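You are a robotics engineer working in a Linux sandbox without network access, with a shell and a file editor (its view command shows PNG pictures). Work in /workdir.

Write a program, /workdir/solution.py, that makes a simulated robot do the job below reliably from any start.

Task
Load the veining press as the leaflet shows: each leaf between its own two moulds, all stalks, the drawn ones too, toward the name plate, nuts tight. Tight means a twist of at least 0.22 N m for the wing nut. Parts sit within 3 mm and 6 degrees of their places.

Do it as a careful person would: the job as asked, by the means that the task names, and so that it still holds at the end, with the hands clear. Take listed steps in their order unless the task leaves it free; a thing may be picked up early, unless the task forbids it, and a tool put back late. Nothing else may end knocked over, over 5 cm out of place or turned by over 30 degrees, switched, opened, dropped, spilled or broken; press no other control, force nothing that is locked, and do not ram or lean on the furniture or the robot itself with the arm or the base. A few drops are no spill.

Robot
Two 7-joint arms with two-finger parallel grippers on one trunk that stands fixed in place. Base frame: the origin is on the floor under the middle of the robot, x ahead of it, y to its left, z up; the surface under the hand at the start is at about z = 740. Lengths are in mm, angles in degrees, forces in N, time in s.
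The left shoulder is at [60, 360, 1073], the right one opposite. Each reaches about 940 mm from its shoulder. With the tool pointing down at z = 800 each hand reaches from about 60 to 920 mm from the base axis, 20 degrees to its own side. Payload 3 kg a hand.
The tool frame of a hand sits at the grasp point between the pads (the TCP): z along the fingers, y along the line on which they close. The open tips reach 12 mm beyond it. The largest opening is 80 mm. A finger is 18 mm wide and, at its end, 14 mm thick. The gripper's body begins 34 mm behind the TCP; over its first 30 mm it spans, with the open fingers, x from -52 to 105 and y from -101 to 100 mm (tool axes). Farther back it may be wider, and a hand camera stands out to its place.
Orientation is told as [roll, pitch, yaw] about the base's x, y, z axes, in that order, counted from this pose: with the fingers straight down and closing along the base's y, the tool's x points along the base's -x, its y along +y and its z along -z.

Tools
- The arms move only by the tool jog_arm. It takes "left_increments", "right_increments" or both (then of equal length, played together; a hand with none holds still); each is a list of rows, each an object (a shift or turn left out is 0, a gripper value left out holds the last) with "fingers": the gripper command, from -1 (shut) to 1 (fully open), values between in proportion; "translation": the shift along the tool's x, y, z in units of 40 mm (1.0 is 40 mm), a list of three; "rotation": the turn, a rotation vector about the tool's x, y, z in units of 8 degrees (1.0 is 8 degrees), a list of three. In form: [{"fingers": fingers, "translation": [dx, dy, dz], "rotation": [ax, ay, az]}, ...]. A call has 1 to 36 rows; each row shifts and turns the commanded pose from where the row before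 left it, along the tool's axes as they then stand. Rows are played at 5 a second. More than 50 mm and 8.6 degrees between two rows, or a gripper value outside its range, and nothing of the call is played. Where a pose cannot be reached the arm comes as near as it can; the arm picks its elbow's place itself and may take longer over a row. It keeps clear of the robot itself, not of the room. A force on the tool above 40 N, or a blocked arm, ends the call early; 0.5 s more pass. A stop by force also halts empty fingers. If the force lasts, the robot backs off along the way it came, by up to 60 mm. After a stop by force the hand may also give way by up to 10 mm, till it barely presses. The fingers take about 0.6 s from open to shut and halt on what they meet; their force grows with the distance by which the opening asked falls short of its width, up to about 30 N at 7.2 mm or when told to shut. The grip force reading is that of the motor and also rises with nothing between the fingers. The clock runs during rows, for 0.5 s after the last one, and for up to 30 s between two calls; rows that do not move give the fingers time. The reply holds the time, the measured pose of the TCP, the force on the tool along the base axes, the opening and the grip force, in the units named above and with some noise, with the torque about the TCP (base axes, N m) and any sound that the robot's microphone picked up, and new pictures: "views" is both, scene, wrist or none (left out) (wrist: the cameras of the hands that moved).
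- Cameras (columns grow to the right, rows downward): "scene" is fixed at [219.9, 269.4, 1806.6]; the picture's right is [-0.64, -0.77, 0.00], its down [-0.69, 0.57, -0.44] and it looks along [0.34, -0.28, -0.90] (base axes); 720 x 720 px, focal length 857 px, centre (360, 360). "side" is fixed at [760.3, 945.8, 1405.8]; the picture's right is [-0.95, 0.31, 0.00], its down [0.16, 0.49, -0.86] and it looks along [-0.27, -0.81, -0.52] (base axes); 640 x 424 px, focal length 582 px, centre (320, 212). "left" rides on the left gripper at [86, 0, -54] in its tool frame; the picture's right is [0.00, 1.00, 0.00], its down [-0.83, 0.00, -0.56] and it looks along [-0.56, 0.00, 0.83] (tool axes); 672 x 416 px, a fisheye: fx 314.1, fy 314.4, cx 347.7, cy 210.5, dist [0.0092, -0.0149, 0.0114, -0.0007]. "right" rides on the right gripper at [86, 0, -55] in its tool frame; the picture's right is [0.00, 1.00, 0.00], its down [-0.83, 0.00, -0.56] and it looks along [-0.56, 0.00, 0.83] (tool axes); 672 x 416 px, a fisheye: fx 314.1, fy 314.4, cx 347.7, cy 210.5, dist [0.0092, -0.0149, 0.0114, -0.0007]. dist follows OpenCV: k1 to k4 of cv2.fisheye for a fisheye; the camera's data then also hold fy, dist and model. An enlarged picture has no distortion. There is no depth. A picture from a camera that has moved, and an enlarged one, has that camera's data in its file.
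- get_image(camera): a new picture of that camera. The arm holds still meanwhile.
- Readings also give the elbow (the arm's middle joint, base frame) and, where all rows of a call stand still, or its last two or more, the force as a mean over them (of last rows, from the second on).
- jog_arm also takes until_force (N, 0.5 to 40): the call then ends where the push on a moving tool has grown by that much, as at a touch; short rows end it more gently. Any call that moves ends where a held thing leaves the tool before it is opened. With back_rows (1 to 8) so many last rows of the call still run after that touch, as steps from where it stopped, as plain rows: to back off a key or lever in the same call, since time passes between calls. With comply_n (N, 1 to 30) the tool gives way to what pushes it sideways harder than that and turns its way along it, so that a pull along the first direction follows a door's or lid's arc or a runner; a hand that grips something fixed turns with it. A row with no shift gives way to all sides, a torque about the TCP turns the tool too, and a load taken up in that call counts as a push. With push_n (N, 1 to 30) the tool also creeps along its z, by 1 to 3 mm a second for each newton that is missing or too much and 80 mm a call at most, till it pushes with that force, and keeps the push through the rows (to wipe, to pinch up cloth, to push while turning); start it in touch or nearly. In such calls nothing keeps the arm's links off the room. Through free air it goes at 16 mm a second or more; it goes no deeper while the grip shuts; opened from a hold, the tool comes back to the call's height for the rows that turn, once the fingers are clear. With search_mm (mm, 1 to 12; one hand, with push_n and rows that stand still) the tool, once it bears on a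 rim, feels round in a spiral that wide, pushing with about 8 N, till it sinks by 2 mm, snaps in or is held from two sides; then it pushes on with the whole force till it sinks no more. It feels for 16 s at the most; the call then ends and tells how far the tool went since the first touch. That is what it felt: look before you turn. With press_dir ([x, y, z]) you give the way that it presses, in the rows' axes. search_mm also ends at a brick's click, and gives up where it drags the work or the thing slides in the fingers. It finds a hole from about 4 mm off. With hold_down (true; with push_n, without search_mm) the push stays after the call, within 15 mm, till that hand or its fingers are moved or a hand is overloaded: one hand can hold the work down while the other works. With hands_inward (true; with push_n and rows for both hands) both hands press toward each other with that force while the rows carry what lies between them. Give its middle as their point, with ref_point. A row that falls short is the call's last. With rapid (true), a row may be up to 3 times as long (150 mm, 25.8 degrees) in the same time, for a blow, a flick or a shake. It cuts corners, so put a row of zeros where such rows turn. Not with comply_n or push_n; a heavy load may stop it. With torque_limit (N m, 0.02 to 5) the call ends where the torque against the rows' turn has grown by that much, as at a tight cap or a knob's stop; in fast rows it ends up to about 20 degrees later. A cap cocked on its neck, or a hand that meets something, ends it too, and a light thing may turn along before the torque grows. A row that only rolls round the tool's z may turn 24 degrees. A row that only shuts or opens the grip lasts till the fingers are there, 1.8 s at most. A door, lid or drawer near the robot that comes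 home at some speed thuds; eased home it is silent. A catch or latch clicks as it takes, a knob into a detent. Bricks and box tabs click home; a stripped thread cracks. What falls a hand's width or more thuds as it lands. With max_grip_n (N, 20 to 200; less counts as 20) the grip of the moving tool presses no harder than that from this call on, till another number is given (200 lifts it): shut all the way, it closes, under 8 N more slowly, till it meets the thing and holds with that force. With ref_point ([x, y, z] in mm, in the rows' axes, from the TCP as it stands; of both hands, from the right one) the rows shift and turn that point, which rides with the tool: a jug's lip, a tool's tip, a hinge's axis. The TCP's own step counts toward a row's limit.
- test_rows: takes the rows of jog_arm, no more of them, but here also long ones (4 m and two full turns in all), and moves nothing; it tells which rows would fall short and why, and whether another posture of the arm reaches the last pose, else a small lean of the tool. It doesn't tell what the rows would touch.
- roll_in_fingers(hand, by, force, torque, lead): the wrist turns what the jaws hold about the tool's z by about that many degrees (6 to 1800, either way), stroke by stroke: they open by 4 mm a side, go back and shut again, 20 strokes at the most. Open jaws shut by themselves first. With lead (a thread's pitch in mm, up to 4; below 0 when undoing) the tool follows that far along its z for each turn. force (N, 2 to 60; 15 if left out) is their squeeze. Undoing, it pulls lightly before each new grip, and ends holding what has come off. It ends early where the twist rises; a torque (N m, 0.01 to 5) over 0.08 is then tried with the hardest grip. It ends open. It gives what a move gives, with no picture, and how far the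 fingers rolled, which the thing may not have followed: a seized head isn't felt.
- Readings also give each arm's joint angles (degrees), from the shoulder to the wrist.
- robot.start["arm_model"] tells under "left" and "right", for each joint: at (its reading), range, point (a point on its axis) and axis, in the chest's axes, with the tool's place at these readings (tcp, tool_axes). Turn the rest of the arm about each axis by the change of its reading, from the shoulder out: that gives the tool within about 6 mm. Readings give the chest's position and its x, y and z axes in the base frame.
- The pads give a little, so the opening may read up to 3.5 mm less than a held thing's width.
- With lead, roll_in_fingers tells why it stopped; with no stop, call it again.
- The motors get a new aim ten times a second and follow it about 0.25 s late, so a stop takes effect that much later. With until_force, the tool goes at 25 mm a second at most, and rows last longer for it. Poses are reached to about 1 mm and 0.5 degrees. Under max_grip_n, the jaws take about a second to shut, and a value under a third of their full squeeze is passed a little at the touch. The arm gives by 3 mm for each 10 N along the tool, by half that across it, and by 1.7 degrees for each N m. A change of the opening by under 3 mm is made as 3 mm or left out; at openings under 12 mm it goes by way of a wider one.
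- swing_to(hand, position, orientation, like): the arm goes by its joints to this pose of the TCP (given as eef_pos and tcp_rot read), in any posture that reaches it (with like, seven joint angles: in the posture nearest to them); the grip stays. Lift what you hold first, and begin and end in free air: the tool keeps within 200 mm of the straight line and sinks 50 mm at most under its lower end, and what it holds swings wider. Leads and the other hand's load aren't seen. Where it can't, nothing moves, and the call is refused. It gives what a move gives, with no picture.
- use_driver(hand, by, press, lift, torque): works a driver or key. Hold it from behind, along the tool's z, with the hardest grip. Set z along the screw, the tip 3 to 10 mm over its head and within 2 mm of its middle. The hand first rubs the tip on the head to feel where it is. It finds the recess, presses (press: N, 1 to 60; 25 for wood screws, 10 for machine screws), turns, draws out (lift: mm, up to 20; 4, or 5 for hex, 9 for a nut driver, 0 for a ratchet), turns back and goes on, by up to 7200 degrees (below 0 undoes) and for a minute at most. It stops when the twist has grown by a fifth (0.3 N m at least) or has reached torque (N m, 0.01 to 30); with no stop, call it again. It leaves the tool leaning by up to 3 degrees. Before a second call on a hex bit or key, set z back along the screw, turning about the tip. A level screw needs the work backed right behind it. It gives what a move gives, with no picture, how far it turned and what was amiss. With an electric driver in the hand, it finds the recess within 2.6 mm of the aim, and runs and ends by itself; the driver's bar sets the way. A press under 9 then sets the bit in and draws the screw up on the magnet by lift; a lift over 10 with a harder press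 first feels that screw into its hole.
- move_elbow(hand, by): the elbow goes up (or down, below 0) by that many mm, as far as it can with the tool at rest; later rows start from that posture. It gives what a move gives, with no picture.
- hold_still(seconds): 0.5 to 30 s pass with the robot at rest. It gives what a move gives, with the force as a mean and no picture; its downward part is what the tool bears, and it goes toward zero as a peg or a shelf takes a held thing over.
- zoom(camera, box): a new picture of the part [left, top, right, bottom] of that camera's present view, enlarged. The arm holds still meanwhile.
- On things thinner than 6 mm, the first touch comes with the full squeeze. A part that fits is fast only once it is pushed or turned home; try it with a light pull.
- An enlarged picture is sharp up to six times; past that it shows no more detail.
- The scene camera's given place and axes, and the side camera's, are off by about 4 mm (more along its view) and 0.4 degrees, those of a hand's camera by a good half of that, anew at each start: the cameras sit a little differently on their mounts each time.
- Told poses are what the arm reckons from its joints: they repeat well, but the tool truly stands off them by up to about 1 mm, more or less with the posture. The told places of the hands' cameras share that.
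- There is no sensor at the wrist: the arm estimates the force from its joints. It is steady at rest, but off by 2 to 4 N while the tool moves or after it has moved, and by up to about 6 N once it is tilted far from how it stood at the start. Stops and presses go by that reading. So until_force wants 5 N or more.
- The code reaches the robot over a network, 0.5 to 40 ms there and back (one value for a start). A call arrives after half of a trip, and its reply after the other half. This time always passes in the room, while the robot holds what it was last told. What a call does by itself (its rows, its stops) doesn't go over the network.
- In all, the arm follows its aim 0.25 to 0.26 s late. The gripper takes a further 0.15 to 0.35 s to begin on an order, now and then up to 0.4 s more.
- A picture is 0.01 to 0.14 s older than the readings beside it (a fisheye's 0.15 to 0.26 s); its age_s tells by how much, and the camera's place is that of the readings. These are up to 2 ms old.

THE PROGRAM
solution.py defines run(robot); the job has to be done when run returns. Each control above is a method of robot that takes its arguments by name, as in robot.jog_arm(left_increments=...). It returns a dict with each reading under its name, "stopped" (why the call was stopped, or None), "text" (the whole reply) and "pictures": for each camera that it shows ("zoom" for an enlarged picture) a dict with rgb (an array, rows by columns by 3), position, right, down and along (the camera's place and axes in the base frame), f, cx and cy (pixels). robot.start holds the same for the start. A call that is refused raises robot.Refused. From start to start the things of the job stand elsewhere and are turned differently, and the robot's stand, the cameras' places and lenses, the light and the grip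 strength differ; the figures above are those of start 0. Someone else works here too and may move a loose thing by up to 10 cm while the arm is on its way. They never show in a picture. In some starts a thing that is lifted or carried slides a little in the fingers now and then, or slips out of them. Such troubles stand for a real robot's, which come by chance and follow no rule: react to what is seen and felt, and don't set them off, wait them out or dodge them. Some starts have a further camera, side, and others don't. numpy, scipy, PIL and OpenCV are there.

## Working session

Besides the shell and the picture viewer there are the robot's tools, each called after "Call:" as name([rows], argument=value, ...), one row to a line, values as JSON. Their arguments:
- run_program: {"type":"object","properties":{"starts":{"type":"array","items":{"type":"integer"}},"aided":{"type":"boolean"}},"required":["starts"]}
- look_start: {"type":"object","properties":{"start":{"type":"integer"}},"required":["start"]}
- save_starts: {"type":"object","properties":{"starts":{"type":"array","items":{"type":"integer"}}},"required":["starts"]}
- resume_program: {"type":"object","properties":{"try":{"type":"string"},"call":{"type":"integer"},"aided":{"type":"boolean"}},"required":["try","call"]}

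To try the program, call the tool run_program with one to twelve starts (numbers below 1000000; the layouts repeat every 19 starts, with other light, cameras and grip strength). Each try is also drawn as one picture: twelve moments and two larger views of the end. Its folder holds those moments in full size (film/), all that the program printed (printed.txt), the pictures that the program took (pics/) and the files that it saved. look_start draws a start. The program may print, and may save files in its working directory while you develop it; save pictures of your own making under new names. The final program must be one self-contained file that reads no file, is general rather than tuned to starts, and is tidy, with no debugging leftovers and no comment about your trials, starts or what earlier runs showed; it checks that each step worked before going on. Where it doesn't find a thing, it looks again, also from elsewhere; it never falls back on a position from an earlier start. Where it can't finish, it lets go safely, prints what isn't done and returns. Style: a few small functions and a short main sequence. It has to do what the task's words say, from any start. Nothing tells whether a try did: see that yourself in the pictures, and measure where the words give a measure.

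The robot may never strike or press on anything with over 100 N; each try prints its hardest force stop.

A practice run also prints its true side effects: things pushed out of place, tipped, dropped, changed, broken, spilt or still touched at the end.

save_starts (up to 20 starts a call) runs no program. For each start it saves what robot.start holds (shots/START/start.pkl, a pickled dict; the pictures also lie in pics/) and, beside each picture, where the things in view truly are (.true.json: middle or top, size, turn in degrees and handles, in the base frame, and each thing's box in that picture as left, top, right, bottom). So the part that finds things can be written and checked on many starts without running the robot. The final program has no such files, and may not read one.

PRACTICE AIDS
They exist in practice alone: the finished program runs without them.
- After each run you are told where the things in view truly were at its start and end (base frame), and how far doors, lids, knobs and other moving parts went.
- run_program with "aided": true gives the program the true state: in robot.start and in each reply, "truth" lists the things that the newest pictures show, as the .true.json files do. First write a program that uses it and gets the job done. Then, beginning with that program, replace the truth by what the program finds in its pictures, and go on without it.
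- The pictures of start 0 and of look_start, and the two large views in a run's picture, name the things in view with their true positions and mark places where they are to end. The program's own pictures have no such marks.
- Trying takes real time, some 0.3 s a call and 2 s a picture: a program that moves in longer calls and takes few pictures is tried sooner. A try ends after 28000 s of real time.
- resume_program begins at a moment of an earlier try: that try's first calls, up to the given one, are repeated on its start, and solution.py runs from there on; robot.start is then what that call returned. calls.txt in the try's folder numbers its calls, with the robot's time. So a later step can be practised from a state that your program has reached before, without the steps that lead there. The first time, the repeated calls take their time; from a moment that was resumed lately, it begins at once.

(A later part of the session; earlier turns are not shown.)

```bash
cd /workdir && ls && ls runs | tail -8 && wc -l src/*.py && cat build.sh
```

```text
build.sh
dev
pics
runs
shots
solution.py
src
start0
t1.py
t2.py
056_start132
057_start132
058_start132
059_start137
059_start144
060_start132
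061_start137
061_start144
   92 src/a_head.py
  105 src/b_parts.py
   33 src/c_view.py
   87 src/d_see.py
   59 src/d_spot.py
  110 src/d_tell.py
  159 src/e_arm.py
  222 src/f_bench.py
  279 src/g_handle.py
  178 src/h_steps.py
 1324 total
#!/bin/bash
# build.sh [final] | RES="('run',call)" STEPS=n EXP=file build.sh
cd /workdir
cat src/a_head.py src/b_parts.py src/c_view.py src/d_spot.py src/d_see.py src/d_tell.py src/e_arm.py src/f_bench.py src/g_handle.py src/h_steps.py > solution.py
if [ "$1" != final ]; then
  printf "\nRESUME=%s; STEPS=%s; PAD=%s\n" "${RES:-None}" "${STEPS:-99}" "${PAD:-0}" >> solution.py
  cat dev/trace.py >> solution.py
  [ -n "$EXP" ] && cat "$EXP" >> solution.py
fi
python -c "import solution" && wc -l solution.py
```

```bash
cd /workdir && cat src/a_head.py src/b_parts.py src/c_view.py src/d_spot.py
```

```text
"""Loads the veining press: six moulds with three leaves between them, the bar, washers and nuts.

Poses are 4 x 4 matrices in the base frame, in mm and degrees. A part's own frame lies in the middle
of its underside, x along its length; stalks and the name plate are on its -y side.
"""
from dataclasses import dataclass, field
from functools import lru_cache
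from itertools import product

import cv2
import numpy as np
from numpy.linalg import inv, norm
from scipy.spatial import ConvexHull, KDTree
from scipy.spatial.distance import cdist
from scipy.spatial.transform import Rotation


class Trouble(Exception):
    """A step did not work."""


# ---------------------------------------------------------------- geometry

DOWN = np.diag([-1.0, 1.0, -1.0, 1.0])


def pose(at=(0, 0, 0), yaw=0, pitch=0, roll=0):
    T = np.eye(4)
    T[:3, :3] = Rotation.from_euler("xyz", [roll, pitch, yaw], degrees=True).as_matrix()
    T[:3, 3] = at
    return T


def nudge(x):
    """The pose made of a shift x[:3] and a rotation vector x[3:]."""
    T = np.eye(4)
    T[:3, :3], T[:3, 3] = cv2.Rodrigues(np.radians(x[3:6]))[0], x[:3]
    return T


def step_between(A, B):
    """The shift and rotation vector that lead from A to B, in A's axes."""
    D = inv(A) @ B
    return np.r_[D[:3, 3], Rotation.from_matrix(D[:3, :3]).as_rotvec(degrees=True)]


def carry(T, points):
    return np.asarray(points, float) @ T[:3, :3].T + T[:3, 3]


def raised(T, by):
    return pose((0, 0, by)) @ T


def at_height(T, z):
    return raised(T, z - T[2, 3])


def bearing(v):
    return np.degrees(np.arctan2(v[1], v[0]))


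def yaw_of(T):
    return bearing(T[:, 1]) - 90


def tilt_of(T):
    return np.degrees(np.arccos(np.clip(T[2, 2], -1, 1)))


def wrap(angle, middle=0):
    return (angle - middle + 180) % 360 - 180 + middle


def box(x, y, z):
    return np.array(list(product(x, y, z)), float)


def ring(radius, z, x=0, count=36):
    a = np.arange(count) * 2 * np.pi / count
    return np.c_[x + radius * np.cos(a), radius * np.sin(a), np.full(count, z)]


def grid(xs, ys, z):
    x, y = np.meshgrid(xs, ys)
    return np.dstack([x, y, np.full(x.shape, z)])


def apart(A, B):
    """The level distance between two poses."""
    return norm(A[:2, 3] - B[:2, 3])



# ---------------------------------------------------------------- the things

TABLE = 740.0                   # height of the table top
CARRY = TABLE + 145             # height of the tool between places
AREA = grid(np.arange(280, 980, 2.0), np.arange(-360, 620, 2.0), TABLE)
STUDS, STUD_TOP, PITCH = (-52.0, 52.0), 98.5, 1.25
BASE_TOP, BAR_TOP, NUT_SEAT = 18.0, 90.0, 91.0
LEAFLET_SLOPE, LEAFLET_WIDTH = np.tan(np.radians(60)), 420
WRIST_MIDDLE = -45              # middle of the last joint's range
EDGE = 0.03                     # least contrast of an edge

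# Redness and yellowness, counted from the table's, and how far they may stray.
TINTS = {"table": (0, 0, 0.13), "steel": (-0.06, -0.12, 0.1), "wood": (0.14, 0.18, 0.13), "brass": (0.3, 0.76, 0.22),
         "base": (-0.24, -0.04, 0.16), "blue": (-0.42, -0.43, 0.3), "yellow": (0.08, 0.6, 0.2),
         "red": (0.59, -0.03, 0.3), "rose": (-0.51, 0.47, 0.18), "round": (-0.39, 0.73, 0.2),
         "willow": (-0.51, 0.17, 0.22), "stalk": (-0.34, 0.33, 0.3)}


@dataclass(eq=False)
class Part:
    name: str
    solids: list                # convex pieces, each given by its corners
    colours: list               # of the first pieces
    rims: list = field(default_factory=list)      # holes and other round edges
    rests: tuple = (0,)         # heights over the table at which it may lie
    span: float = 0             # width between the fingers
    opening: float = 0          # of the fingers beside it

    @property
    def corners(self):
        return np.vstack(self.solids)

    @property
    def top(self):
        return self.corners[:, 2].max()

    def lowest(self, T):
        return min(carry(T, self.corners)[:, 2].min(), T[2, 3])

    def bounds(self, margin):
        points, margin = np.vstack([(0, 0, 0), *self.solids, *self.rims]), np.array([margin, margin, 1])
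        return box(*np.transpose([points.min(0) - margin, points.max(0) + margin]))


def slab(length, width, height, bevel=0.4):
    half = np.array([length, width, height]) / 2
    return np.vstack([box(*np.outer(half - bevel + bevel * axis, (-1, 1))) for axis in np.eye(3)]) + [0, 0, half[2]]


def disc(radius, low, high):
    return np.vstack([ring(radius, low), ring(radius, high)])


def plate(name, solid, colour):
    width, top = 2 * solid[:, 1].max(), solid[:, 2].max()
    return Part(name, [solid], [colour], [ring(4.65, top, x) for x in STUDS], span=width, opening=width + 6)


def leaf(kind, half_outline):
    blade = np.array([(side * x, y, 0) for y, x in [(-22, 0), *half_outline, (22, 0)] for side in (-1, 1)])
    stalk, wire = carry(pose(roll=90), disc(2.5, 38, 62)), carry(pose(roll=90), disc(1, 20, 39))
    return Part(f"{kind} leaf", [blade, stalk, wire], [kind, "stalk"], rests=(14.7, 2), span=5, opening=22)


def wing(side):
    outline = [(6, 3.5), (11, 4.5), (19.5, 12.5), (20, 18.5), (18, 22), (12.7, 22), (6, 9.5)]
    return np.array([(side * x, y, z) for x, z in outline for y in (-1.75, 1.75)])


BASE = Part("base", [slab(170, 90, BASE_TOP, 1.2)], ["base"], [ring(3, STUD_TOP, x) for x in STUDS])
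MOULDS = {colour: plate(f"{colour} mould", slab(138, 56, 10), colour) for colour in ("blue", "yellow", "red")}
LEAVES = {"blue": leaf("rose", [(-17.6, 9), (-8.5, 15.7), (0.5, 16.6), (11.8, 12), (18.6, 6)]),
          "yellow": leaf("round", [(-18.3, 12), (-9.8, 20), (1.2, 22), (13.4, 18.2), (20.4, 10.3)]),
          "red": leaf("willow", [(-15.7, 5.6), (-8, 8.2), (0.5, 8.7), (9.6, 7), (17, 4)])}
NUT = Part("wing nut", [disc(7.7, 0, 10), wing(-1), wing(1)], ["brass"] * 3, [ring(4.2, 0), ring(4.2, 10)],
           span=39.5, opening=50)
CORK = Part("cork block", [slab(215, 46, 14)], ["wood"])
BOARD = Part("nut board", [slab(120, 36, 8)], ["wood"])
# The sides of the steel parts mirror their surroundings, so only their top faces are looked for.
BAR = plate("press bar", box((-68.8, 68.8), (-15.8, 15.8), (12,)), "steel")
WASHER = Part("washer", [ring(11.05, 2)], ["steel"], [ring(4.3, 2)], rests=(16, 8, 0), span=22, opening=32)

# The hand in the tool frame: body, motor, camera and wrist.
HAND = [np.vstack([box((-25, 25), (-88, 88), (-34,)), box((-25, 25), (-101, 101), (-45, -110))]),
        box((-52, -25), (-13, 13), (-45, -84)),
        np.array([(x, y, z) for x, z in ((25, -92), (76, -58), (96, -48), (115, -72), (85, -105)) for y in (-24, 24)]),
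        box((-50, 50), (-50, 50), (-110, -210)), box((-90, 90), (-90, 90), (-210, -300))]


def loaded_base(height):
    """The base with the moulds stacked on it to that height."""
    moulds = [slab(138, 56, min(height - BASE_TOP, 60)) + (0, 0, BASE_TOP)] if height > BASE_TOP else []
    return Part("press", BASE.solids + moulds, BASE.colours, BASE.rims)


def top_face(part):
    return Part(part.name, [part.corners[part.corners[:, 2] > part.top - 0.1]], part.colours, part.rims)


def fingers(opening):
    """The two fingers in the tool frame."""
    return [np.vstack([box((-half, half), (side * opening / 2, side * (opening / 2 + thick)), (z,))
                       for half, thick, z in ((9, 14, 12), (11, 26, -34))]) for side in (-1, 1)]

# ---------------------------------------------------------------- pictures

def camera_pose(picture):
    T = np.eye(4)
    T[:3] = np.transpose([picture[k] for k in ("right", "down", "along", "position")])
    return T


class View:
    """An enlarged picture of a hand camera."""

    def __init__(self, arm, picture):
        self.arm, self.told = arm, camera_pose(picture)
        self.focal, self.centre = picture["f"], np.array([picture["cx"], picture["cy"]]) - 0.5
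        r, g, b = np.moveaxis(np.log(picture["rgb"].astype(np.float32) + 12), -1, 0)
        self.image = cv2.GaussianBlur(np.dstack([r - g, g - b, (r + g + b) / 5]), (0, 0), 1)
        self.in_the_way = [carry(arm.pose, finger) for finger in fingers(arm.width)]

    @property
    def camera(self):
        return self.told @ self.arm.mount_error

    def project(self, points):
        v = carry(inv(self.camera), points)
        return self.centre + self.focal * v[..., :2] / np.maximum(v[..., 2:], 1)

    def sample(self, pixels):
        """Redness, yellowness and brightness at these pixels; NaN outside the picture."""
        return cv2.remap(self.image, pixels.astype(np.float32), None, cv2.INTER_LINEAR, borderValue=[np.nan] * 3)

    def colour(self, points):
        return self.sample(self.project(points)) - self.arm.table_colour


# ---------------------------------------------------------------- finding by colour

def likeness(views, points, colour):
    """How much the pictures show that colour at these points, from 0 to 1; the sharpest counts most."""
    *tint, spread = TINTS[colour]
    total, weight = 0, 1e-9
    for view in views:
        seen = view.colour(points)[..., :2]
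        saturation = np.clip(seen @ tint / (norm(tint) ** 2 + 1e-9), 0.72, 1.15)
        off = norm(seen - saturation[..., None] * tint, axis=2)
        sharpness = np.isfinite(off) * (view.focal / norm(points - view.camera[:3, 3], axis=2)) ** 4
        total = total + sharpness * np.nan_to_num(np.clip(1.3 * (1 - off / spread), 0, 1))
        weight = weight + sharpness
    return total / weight


def shows(views, T, colour):
    """How much the patch around a pose has that colour."""
    return likeness(views, carry(T, grid(np.linspace(-4, 4, 9), np.linspace(-8, 8, 9), 0)), colour).mean()


def template(corners):
    """A filter for the mean inside these corners less the mean around them."""
    half = int(abs(corners).max()) + 5
    inside = np.zeros((2 * half + 1,) * 2, np.uint8)
    cv2.fillConvexPoly(inside, np.int32(16 * (corners[hull_of(corners)] + half)), 1, shift=4)
    around = cv2.dilate(inside, cv2.getStructuringElement(cv2.MORPH_ELLIPSE, (7, 7))) - inside
    return inside / inside.sum() - around / around.sum()


def spot(views, part, area, level, allowed=True):
    """The poses at which the area shows the part's shape and colours best, with their scores."""
    cell, yaws = area[0, 1, 0] - area[0, 0, 0], np.arange(0, 360 if "stalk" in part.colours else 180, 5)
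    scores = np.zeros((len(yaws), *area.shape[:2]), np.float32)
    for solid, colour in zip(part.solids, part.colours):
        seen = likeness(views, area * [1, 1, 0] + [0, 0, level + solid[:, 2].max()], colour).astype(np.float32)
        for score, yaw in zip(scores, yaws):
            shape = template(carry(pose(yaw=yaw), solid)[:, :2] / cell) / len(part.colours)
            score += cv2.filter2D(seen, -1, shape, borderType=cv2.BORDER_CONSTANT)
    best, found = scores.max(0) * allowed, []
    for _ in range(8):
        peak = np.unravel_index(best.argmax(), best.shape)
        found.append((best[peak], pose((*area[peak][:2], level), yaws[scores[:, peak[0], peak[1]].argmax()])))
        size = np.maximum(np.ptp(part.corners, axis=0)[:2], 40)
        best[(abs(carry(inv(found[-1][1]), area)[..., :2]) < 0.9 * size).all(2)] = -1
    return found


def leaflet_foot(views):
    """The middle of the leaflet's lower edge: the nearest long step from table to paper."""
    paper = cv2.blur(likeness(views, AREA, "steel"), (5, 211), borderType=cv2.BORDER_CONSTANT)
    step = np.roll(paper, -2, 1) - np.roll(paper, 3, 1)
    step[:, :3] = step[:, -2:] = 0
    step[:, (step.max(0) > 0.65 * step.max()).argmax() + 6:] = 0
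    if step.max() < 0.25:
        raise Trouble("the leaflet was not found")
    return AREA[np.unravel_index(step.argmax(), step.shape)]
```

```bash
cd /workdir && cat src/d_see.py src/d_tell.py src/e_arm.py
```

```text
# ---------------------------------------------------------------- measuring by edges

def hull_of(pixels):
    return cv2.convexHull(pixels.astype(np.float32), returnPoints=False)[:, 0]


def covered(pixels, corners, margin):
    """Which pixels lie in the convex hull of the corners, grown by the margin."""
    a = corners[hull_of(corners)]
    side = np.roll(a, -1, 0) - a
    outward = side[:, ::-1] * [1, -1] / (norm(side, axis=1, keepdims=True) + 1e-9)
    return (pixels @ outward.T - (a * outward).sum(1)).max(1) < margin


def outline(view, part, T):
    """Points on the part's visible edges and the edges' directions, in the part's frame."""
    seen = [view.project(carry(T, solid)) for solid in part.solids]
    hiding = [view.project(solid) for solid in view.in_the_way]
    loops = [(solid[hull_of(s)], [o for o in seen if o is not s]) for solid, s in zip(part.solids, seen)]
    spacing = np.ptp(part.corners, axis=0).max() / 60
    eye = carry(inv(T), view.camera[:3, 3])[2]
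    found = []
    for loop, others in loops + [(rim, []) for rim in part.rims if (eye > rim[0, 2]) == (rim[0, 2] > 0)]:
        sides = zip(loop, np.roll(loop, -1, 0) - loop)
        edge = np.array([[*(a + side * (k + 0.5) / count), *(side / norm(side))] for a, side in sides
                         for count in [int(norm(side) / spacing) + 1] for k in range(count)])
        pixels = view.project(carry(T, edge[:, :3]))
        keep = covered(pixels, box((0, view.image.shape[1]), (0, view.image.shape[0]), (0,))[:, :2], -6)
        for corners in others + hiding:
            keep &= ~covered(pixels, corners, 4)
        found.append(edge[keep])
    return np.hsplit(np.vstack(found), 2)


def match_edges(view, part, T, reach):
    """For each point of the outline the strongest edge within reach: where, across what, how strong."""
    points, along = outline(view, part, T)
    if len(points) < 12:
        raise Trouble(f"the {part.name} is out of view")
    pixels = view.project(carry(T, points))
    tangent = view.project(carry(T, points + 0.1 * along)) - pixels
    across = tangent[:, ::-1] * [1, -1] / (norm(tangent, axis=1, keepdims=True) + 1e-9)
    scale = view.focal / carry(inv(view.camera) @ T, points)[:, 2:]
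    offsets = np.linspace(-reach, reach, 41)
    probes = pixels[:, None] + (across * scale)[:, None] * offsets[:, None]
    outer, inner = view.sample(probes + across[:, None]), view.sample(probes - across[:, None])
    contrast = np.nan_to_num(norm(outer - inner, axis=2))
    weighed = (np.minimum(contrast, 0.15) + 0.3 * contrast) * np.exp(-0.5 * (offsets / reach) ** 2)
    best, row = weighed.argmax(1), np.arange(len(points))
    near = abs(offsets - offsets[best, None]) * scale < 3
    weight = (contrast * near) ** 4 + 1e-12 * near
    shift = (weight * offsets).sum(1) / weight.sum(1)
    return points, pixels + across * scale * shift[:, None], across / scale, contrast[row, best]


def misses(view, T, matches):
    points, pixels, across, _ = matches
    return ((view.project(carry(T, points)) - pixels) * across).sum(1)


def adjust(residuals, x, slack, tolerance):
    """Least squares that heeds outliers little and expects x to stay within the slack."""
    for _ in range(4):
        r = residuals(x)
        slopes = np.transpose([(residuals(x + 1e-3 * e) - r) / 1e-3 for e in np.eye(len(x))])
        weighed = slopes.T * 20 / (len(r) + 20) / (tolerance ** 2 + r ** 2)
        x = x - np.linalg.solve(weighed @ slopes + np.diag(1 / np.square(slack)), weighed @ r + x / np.square(slack))
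    return x


def best_fit(fits):
    return max(fits, key=lambda found: found[1])


def fit(views, part, guess, slack, reaches=(5, 3, 1.5, 0.8)):
    """Moves the model onto the pictures' edges; returns its pose and the share of its outline that fits."""
    x = np.zeros(6)
    for reach in reaches:
        found = [match_edges(view, part, guess @ nudge(x), reach) for view in views]
        strong = np.concatenate([m[3] for m in found]) > EDGE

        def residuals(x):
            return np.concatenate([misses(view, guess @ nudge(x), m) for view, m in zip(views, found)])[strong]

        x = adjust(residuals, x, slack, 0.3 * reach)
    return guess @ nudge(x), np.sum(abs(residuals(x)) < 0.45) / len(strong)


# ---------------------------------------------------------------- telling things apart

def line_darkness(view, T, starts, ends):
    """How much darker than their surroundings these lines on a mould's top are."""
    starts, ends = np.array(starts, float), np.array(ends, float)
    across = (ends - starts)[:, ::-1] * [1, -1] / norm(ends - starts, axis=1, keepdims=True)
    flat = np.linspace(starts, ends, 9)[:, None] + np.linspace(-2.5, 2.5, 15)[:, None, None] * across
    points = carry(T, np.insert(flat, 2, 10, axis=3)).reshape(9, -1, 3)
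    profile = view.colour(points)[..., 2].mean(0).reshape(15, -1)
    return np.mean(np.minimum(profile[:3].max(0), profile[-3:].max(0)) - profile[3:-3].min(0))


def stalk_darkness(view, T):
    return line_darkness(view, T, [(0, -23.5)], [(0, -27)])


def is_upper(view, T):
    """Only the upper moulds have the stalk drawn."""
    return stalk_darkness(view, T) > 0.16


def read_mould(view, T):
    """The mould's pose with its stalk toward -y, or face down if it is blank; None if the drawing doesn't tell."""
    roots = np.repeat([(0, y) for y in (-15.7, -8.6, -1.7, 5.2)], 2, axis=0)
    tips = [np.tile([(-spread, 8), (spread, 8)], (4, 1)) for spread in range(5, 19)]
    ways = [T, T @ pose(yaw=180)]
    if any(is_upper(view, way) for way in ways):
        marks = [stalk_darkness(view, way) for way in ways]
    else:
        marks = [max(line_darkness(view, way, roots + 0.3 * t, roots + 0.85 * t) for t in tips) for way in ways]
    if max(marks) < 0.025:
        return T @ pose((0, 0, 10), roll=180)
    return ways[np.argmax(marks)] if abs(marks[0] - marks[1]) > 0.04 else None


def face_up(view, T):
    """Whether a leaf shows the face on which its midrib runs through."""
    profile = view.colour(carry(T, grid(np.linspace(-2.5, 2.5, 21), np.arange(-8, 5), 0.4))).mean(0)
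    return norm(profile[6:-6] - profile[np.r_[:5, -5:0]].mean(0), axis=1).max() > 0.03


def flat_pose(views, part, guesses, reach):
    """The pose of a part that lies about flat within reach of a guess, and the share of its outline that fits."""
    area = guesses[0][:3, 3] + grid(*[np.arange(-reach, reach)] * 2, 0)
    guesses = [spot(views, part, area, guess[2, 3])[0][1] for guess in guesses]
    level = tilted = best_fit(fit(views, part, guess, (6, 6, 1, 0.5, 0.5, 6)) for guess in guesses)
    for _ in range(2 * (level[1] < 0.95)):
        starts = guesses + [tilted[0] @ pose((0, 0, z), roll=roll) for z in (0, 6) for roll in (-20, 0, 20)]
        tilted = best_fit(fit(views, part, start, (6, 6, 6, 12, 12, 6), (8, 5, 3, 1.5, 0.8)) for start in starts)
    T, share = tilted if tilted[1] > level[1] + (0.05 if len(views) > 1 else 0.15) else level
    if part.colours[0] not in ("steel", "wood") and shows(views, T @ pose((0, 0, part.top)), part.colours[0]) < 0.3:
        return None, 0
    if part in LEAVES.values() and not face_up(views[0], T):
        return T @ pose(pitch=180), share
    return read_mould(views[0], T) if part in MOULDS.values() else T, share


def name_plate_seen(views, base):
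    """How much the middle of the base's -y side differs from its ends; a middling value if it wasn't seen."""
    facing = [view for view in views if carry(inv(base), view.camera[:3, 3])[1] < -80]
    middle, ends = (carry(base, grid(np.r_[xs, -xs], (-45,), 0) + [[(0, 0, z)] for z in (5, 7, 11, 13)])
                    for xs in (np.arange(2, 45, 3), np.arange(60, 80, 2)))
    contrasts = [norm(np.median(view.colour(middle), (0, 1)) - np.median(view.colour(ends), (0, 1))) for view in facing]
    contrasts = [contrast for contrast in contrasts if contrast >= 0]
    return np.median(contrasts) if contrasts else 0.09


def surroundings(view, part, T):
    """Points on whatever lies around a part on the table, taken to be nearly as high as the cork block."""
    points = grid(*[np.arange(-99, 100, 3) + middle for middle in T[:2, 3]], TABLE + 13)
    taken = (likeness([view], points, "table") < 0.2) & np.isfinite(view.colour(points)[..., 0])
    points = points[taken]
    for solid in [carry(T, part.corners), *view.in_the_way]:
        points = points[~covered(view.project(points), view.project(solid), 9)]
    return points


def mismatch(view, bodies, brass):
    """For each of many sets of points, how far it lies in the picture from these brass points, and they from it."""
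    bodies, brass = view.project(bodies), view.project(brass)
    gaps = cdist(bodies.reshape(-1, 2), brass[::len(brass) // 40]).reshape(*bodies.shape[:2], -1)
    return KDTree(brass).query(bodies)[0].mean(1) + gaps.min(1).mean(1)


def nut_pose(views, near):
    """The pose of a nut that may lie any way up, and the share of its outline that fits."""
    space = near + 1.5 * box(range(-24, 25), range(-24, 25), range(-12, 17)).reshape(49, -1, 3)
    tinted = np.array([likeness([view], space, "brass") > 0.2 for view in views])
    glaring = np.array([view.colour(space)[..., 2] > 0.2 for view in views])
    brass = space[(tinted | glaring).all(0) & (tinted.sum(0) > 1)]
    if len(brass) < 100:
        return None, 0
    body = np.vstack([0.8 * piece[::len(piece) // 14] + 0.2 * piece.mean(0) for piece in NUT.solids]) - (0, 0, 10)
    random = np.random.default_rng(0)
    turns, places = Rotation.random(2000, random_state=0), np.tile(brass.mean(0), (2000, 1))
    for count, spread in ((100, 1), (100, 1), (50, 0.6), (50, 0.6), (25, 0.3), (12, 0)):
        bodies = places[:, None] + body @ turns.as_matrix().transpose(0, 2, 1)
        costs = sum(mismatch(view, bodies, brass) for view in views).reshape(-1, 10)
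        best = 10 * np.arange(len(costs)) + costs.argmin(1)
        kept = np.repeat(best[np.argsort(costs.min(1))[:count]], 10)
        noise = spread * random.normal(0, 1, (len(kept), 6)) * (np.arange(len(kept)) % 10 > 0)[:, None]
        turns, places = Rotation.from_rotvec(0.15 * noise[:, :3]) * turns[kept], places[kept] + 1.5 * noise[:, 3:]
    middles = [nudge(x) for x in np.c_[places, turns.as_rotvec(degrees=True)][::10]]
    for _ in range(2):
        T, share = best_fit(fit(views, NUT, middle @ pose((0, 0, -10)), (9, 9, 9, 40, 40, 40), (3, 2, 1.2, 0.8))
                            for middle in middles)
        middles = [T @ pose((0, 0, 10), roll=roll) for roll in range(-45, 46, 15)]
    return T, share


# ---------------------------------------------------------------- arms

def as_row(step):
    return {"translation": list(step[:3] / 40), "rotation": list(step[3:] / 8)}


class Arm:
    """One arm with its gripper and its camera."""

    def __init__(self, robot, side):
        self.robot, self.side, self.sign = robot, side, 1 if side == "left" else -1
        self.shoulder = pose((*robot.start["arm_model"][side]["point"][0][:2], robot.start["chest position"][2]))
        self.read(robot.start)
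        self.aim = self.pose
        self.lens = robot.start["pictures"][side]
        self.mount = inv(self.pose) @ camera_pose(self.lens)
        self.mount_error, self.table_colour = np.eye(4), np.zeros(3)
        self.part = self.hold = None      # what the fingers hold, and its pose in the tool frame

    def read(self, reply):
        roll, pitch, yaw = reply[self.side + "_tcp_rot"]
        self.pose = pose(reply[self.side + "_eef_pos"], yaw, pitch, roll) @ DOWN
        self.force = np.array(reply[self.side + "_force"])
        self.width = reply[self.side + "_grip_width"]
        self.joints = reply[self.side + "_joint angles"]

    def heading(self, T):
        return bearing(T[:2, 3] - self.shoulder[:2, 3])

    def wrist(self, T, near=WRIST_MIDDLE):
        """About what the last joint reads at this pose of the tool."""
        return wrap(self.sign * (yaw_of(T) - self.heading(T)), near)

    def wound(self, T):
        """How far the tool can turn clockwise from this pose until the last joint is in the middle of its range."""
        return self.sign * (self.wrist(T) - WRIST_MIDDLE)

    def strain(self, T):
        """Grows as the pose nears the ends of the arm's reach or of the last joint's range."""
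        reach = norm(carry(T, (0, 0, -210)) - self.shoulder[:3, 3])
        twist = abs(self.wound(T))
        return (reach / 400 + max(reach - 765, 0) ** 2 / 300 + max(380 - reach, 0) / 20
                + twist / 200 + max(twist - 130, 0) / 15)

    def rows(self, start, goal, wrist, step, turn_step):
        """Rows of a straight move, turning the way that keeps the last joint in its range."""
        swing = wrap(self.heading(goal) - self.heading(start))
        turn = self.sign * (self.wrist(goal) - self.wrist(start, wrist)) + swing
        if abs(wrap(turn)) < 10 and apart(start, goal) < 120:
            turn = wrap(turn)
        lean = step_between(pose(yaw=turn) @ start, goal) * [0, 0, 0, 1, 1, 1]
        shift = goal[:3, 3] - start[:3, 3]
        count = int(max(norm(shift) / step, (abs(turn) + norm(lean)) / turn_step)) + 1
        path = []
        for share in np.linspace(0, 1, count + 1):
            path.append(pose(yaw=share * turn) @ start @ nudge(share * lean))
            path[-1][:3, 3] = start[:3, 3] + share * shift
        return [as_row(step_between(a, b)) for a, b in zip(path, path[1:])]

    def jog(self, rows, **options):
        """Plays the rows; returns why they were stopped, if they were."""
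        for first in range(0, len(rows), 36):
            reply = self.robot.jog_arm(**{self.side + "_increments": rows[first:first + 36]}, **options)
            self.read(reply)
            if reply["stopped"]:
                self.aim = self.pose
                return reply["stopped"]

    def go(self, goal, step=40, **limit):
        """A straight move. Given a limit of force or torque, it may end early and then says so."""
        stopped = self.jog(self.rows(self.aim, goal, self.joints[6], step, 8) + [{}] * 2, **limit)
        if stopped and not limit:
            raise Trouble(f"the {self.side} arm was stopped: {stopped}")
        if not stopped:
            miss = step_between(goal, self.pose)
            self.aim = goal @ nudge(miss * np.where(abs(miss) > [1.2] * 3 + [0.6] * 3, 1, 0.5))
        return bool(stopped)

    def lower(self, goal, force=8, step=5):
        """Goes gently toward the goal; returns how far above it a touch ended the move."""
        return self.pose[2, 3] - goal[2, 3] if self.go(goal, step, until_force=force) else 0

    def press_down(self, rows, force, **options):
        """Plays the rows while the tool pushes straight down."""
        self.jog(rows, push_n=force, press_dir=list(-self.pose[2, :3]), **options)
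        self.aim = self.pose

    def roll(self, angle):
        """Turns the tool about its own axis, clockwise as seen from behind."""
        count = int(abs(angle) / 23) + 1
        self.aim = self.aim @ pose(yaw=angle)
        if stopped := self.jog([{"rotation": [0, 0, angle / count / 8]}] * count):
            raise Trouble(f"the {self.side} arm was stopped: {stopped}")

    def safe_height(self, T):
        """The tool's height at which the hand, turned like T, and its load pass over the press."""
        load = [carry(self.hold, self.part.corners)] if self.part else []
        return max(CARRY, CARRY - 25 + T[2, 3] - carry(T, np.vstack(HAND + load))[:, 2].min())

    def rise(self, height=CARRY):
        if self.aim[2, 3] < height - 3:
            self.go(at_height(self.aim, height), 25)

    def travel(self, goal):
        """Up to a safe height, across and down."""
        height = max(self.safe_height(self.aim), self.safe_height(goal))
        self.rise(height)
        self.go(at_height(goal, max(height, goal[2, 3])))
        if goal[2, 3] < height:
            self.go(goal)

    def park(self):
        self.travel(pose((380, 75 + 405 * self.sign, TABLE + 310)) @ DOWN)

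    def unfold(self):
        """Swings from the parked pose toward the table, into a posture with the elbow up and no twist."""
        self.read(self.robot.swing_to(hand=self.side, position=[600, 80 + 180 * self.sign, TABLE + 290],
                                      orientation=[0, 0, 0], like=[20, 20, 0, 100, 0, 70, 20]))
        self.aim = self.pose

    def reaches(self, *goals):
        rows, start, wrist = [], self.aim, self.joints[6]
        for goal in goals:
            rows += self.rows(start, goal, wrist, 300, 60)
            start, wrist = goal, self.wrist(goal)
        return "in reach" in self.robot.test_rows(**{self.side + "_increments": rows})["text"]

    def grip(self, opening, squeeze=200):
        self.jog([{"fingers": min(opening, 80) / 40 - 1}, {}], max_grip_n=squeeze)

    def check_grip(self):
        if not -3.7 < self.width - self.part.span < 1.5:
            part, self.part = self.part, None
            raise Trouble(f"the {part.name} is not in the fingers")

    def look(self, points):
        """An enlarged picture of these points, taken once the arm has come to rest."""
        self.read(self.robot.hold_still(seconds=0.6))
        v = carry(inv(self.pose @ self.mount @ self.mount_error), points)
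        off_axis = norm(v[:, :2], axis=1, keepdims=True) + 1e-9
        pixels = self.lens["f"] * np.arctan2(off_axis, v[:, 2:]) * v[:, :2] / off_axis
        pixels += [self.lens["cx"], self.lens["cy"]]
        size = np.array(self.lens["rgb"].shape[1::-1])
        low, high = np.clip(pixels.min(0) - 8, 0, size - 40), np.clip(pixels.max(0) + 8, 40, size)
        reply = self.robot.zoom(camera=self.side, box=[int(n) for n in (*low, *high)])
        return View(self, reply["pictures"]["zoom"])

    def look_at(self, part, T, margin=12):
        view = self.look(carry(T, part.bounds(margin)))
        if self.part not in (None, part):
            view.in_the_way.append(carry(self.pose @ self.hold, self.part.bounds(1)))
        return view

    def face(self, T, spin=0, distance=135):
        """Points the tool at a place from above, leaning as far as the reach needs."""
        lean = np.clip((apart(self.shoulder, T) - 700) / 7, 0, 25)
        self.travel(pose(T[:3, 3], self.heading(T), -lean) @ pose((0, 0, distance), spin) @ DOWN)
```

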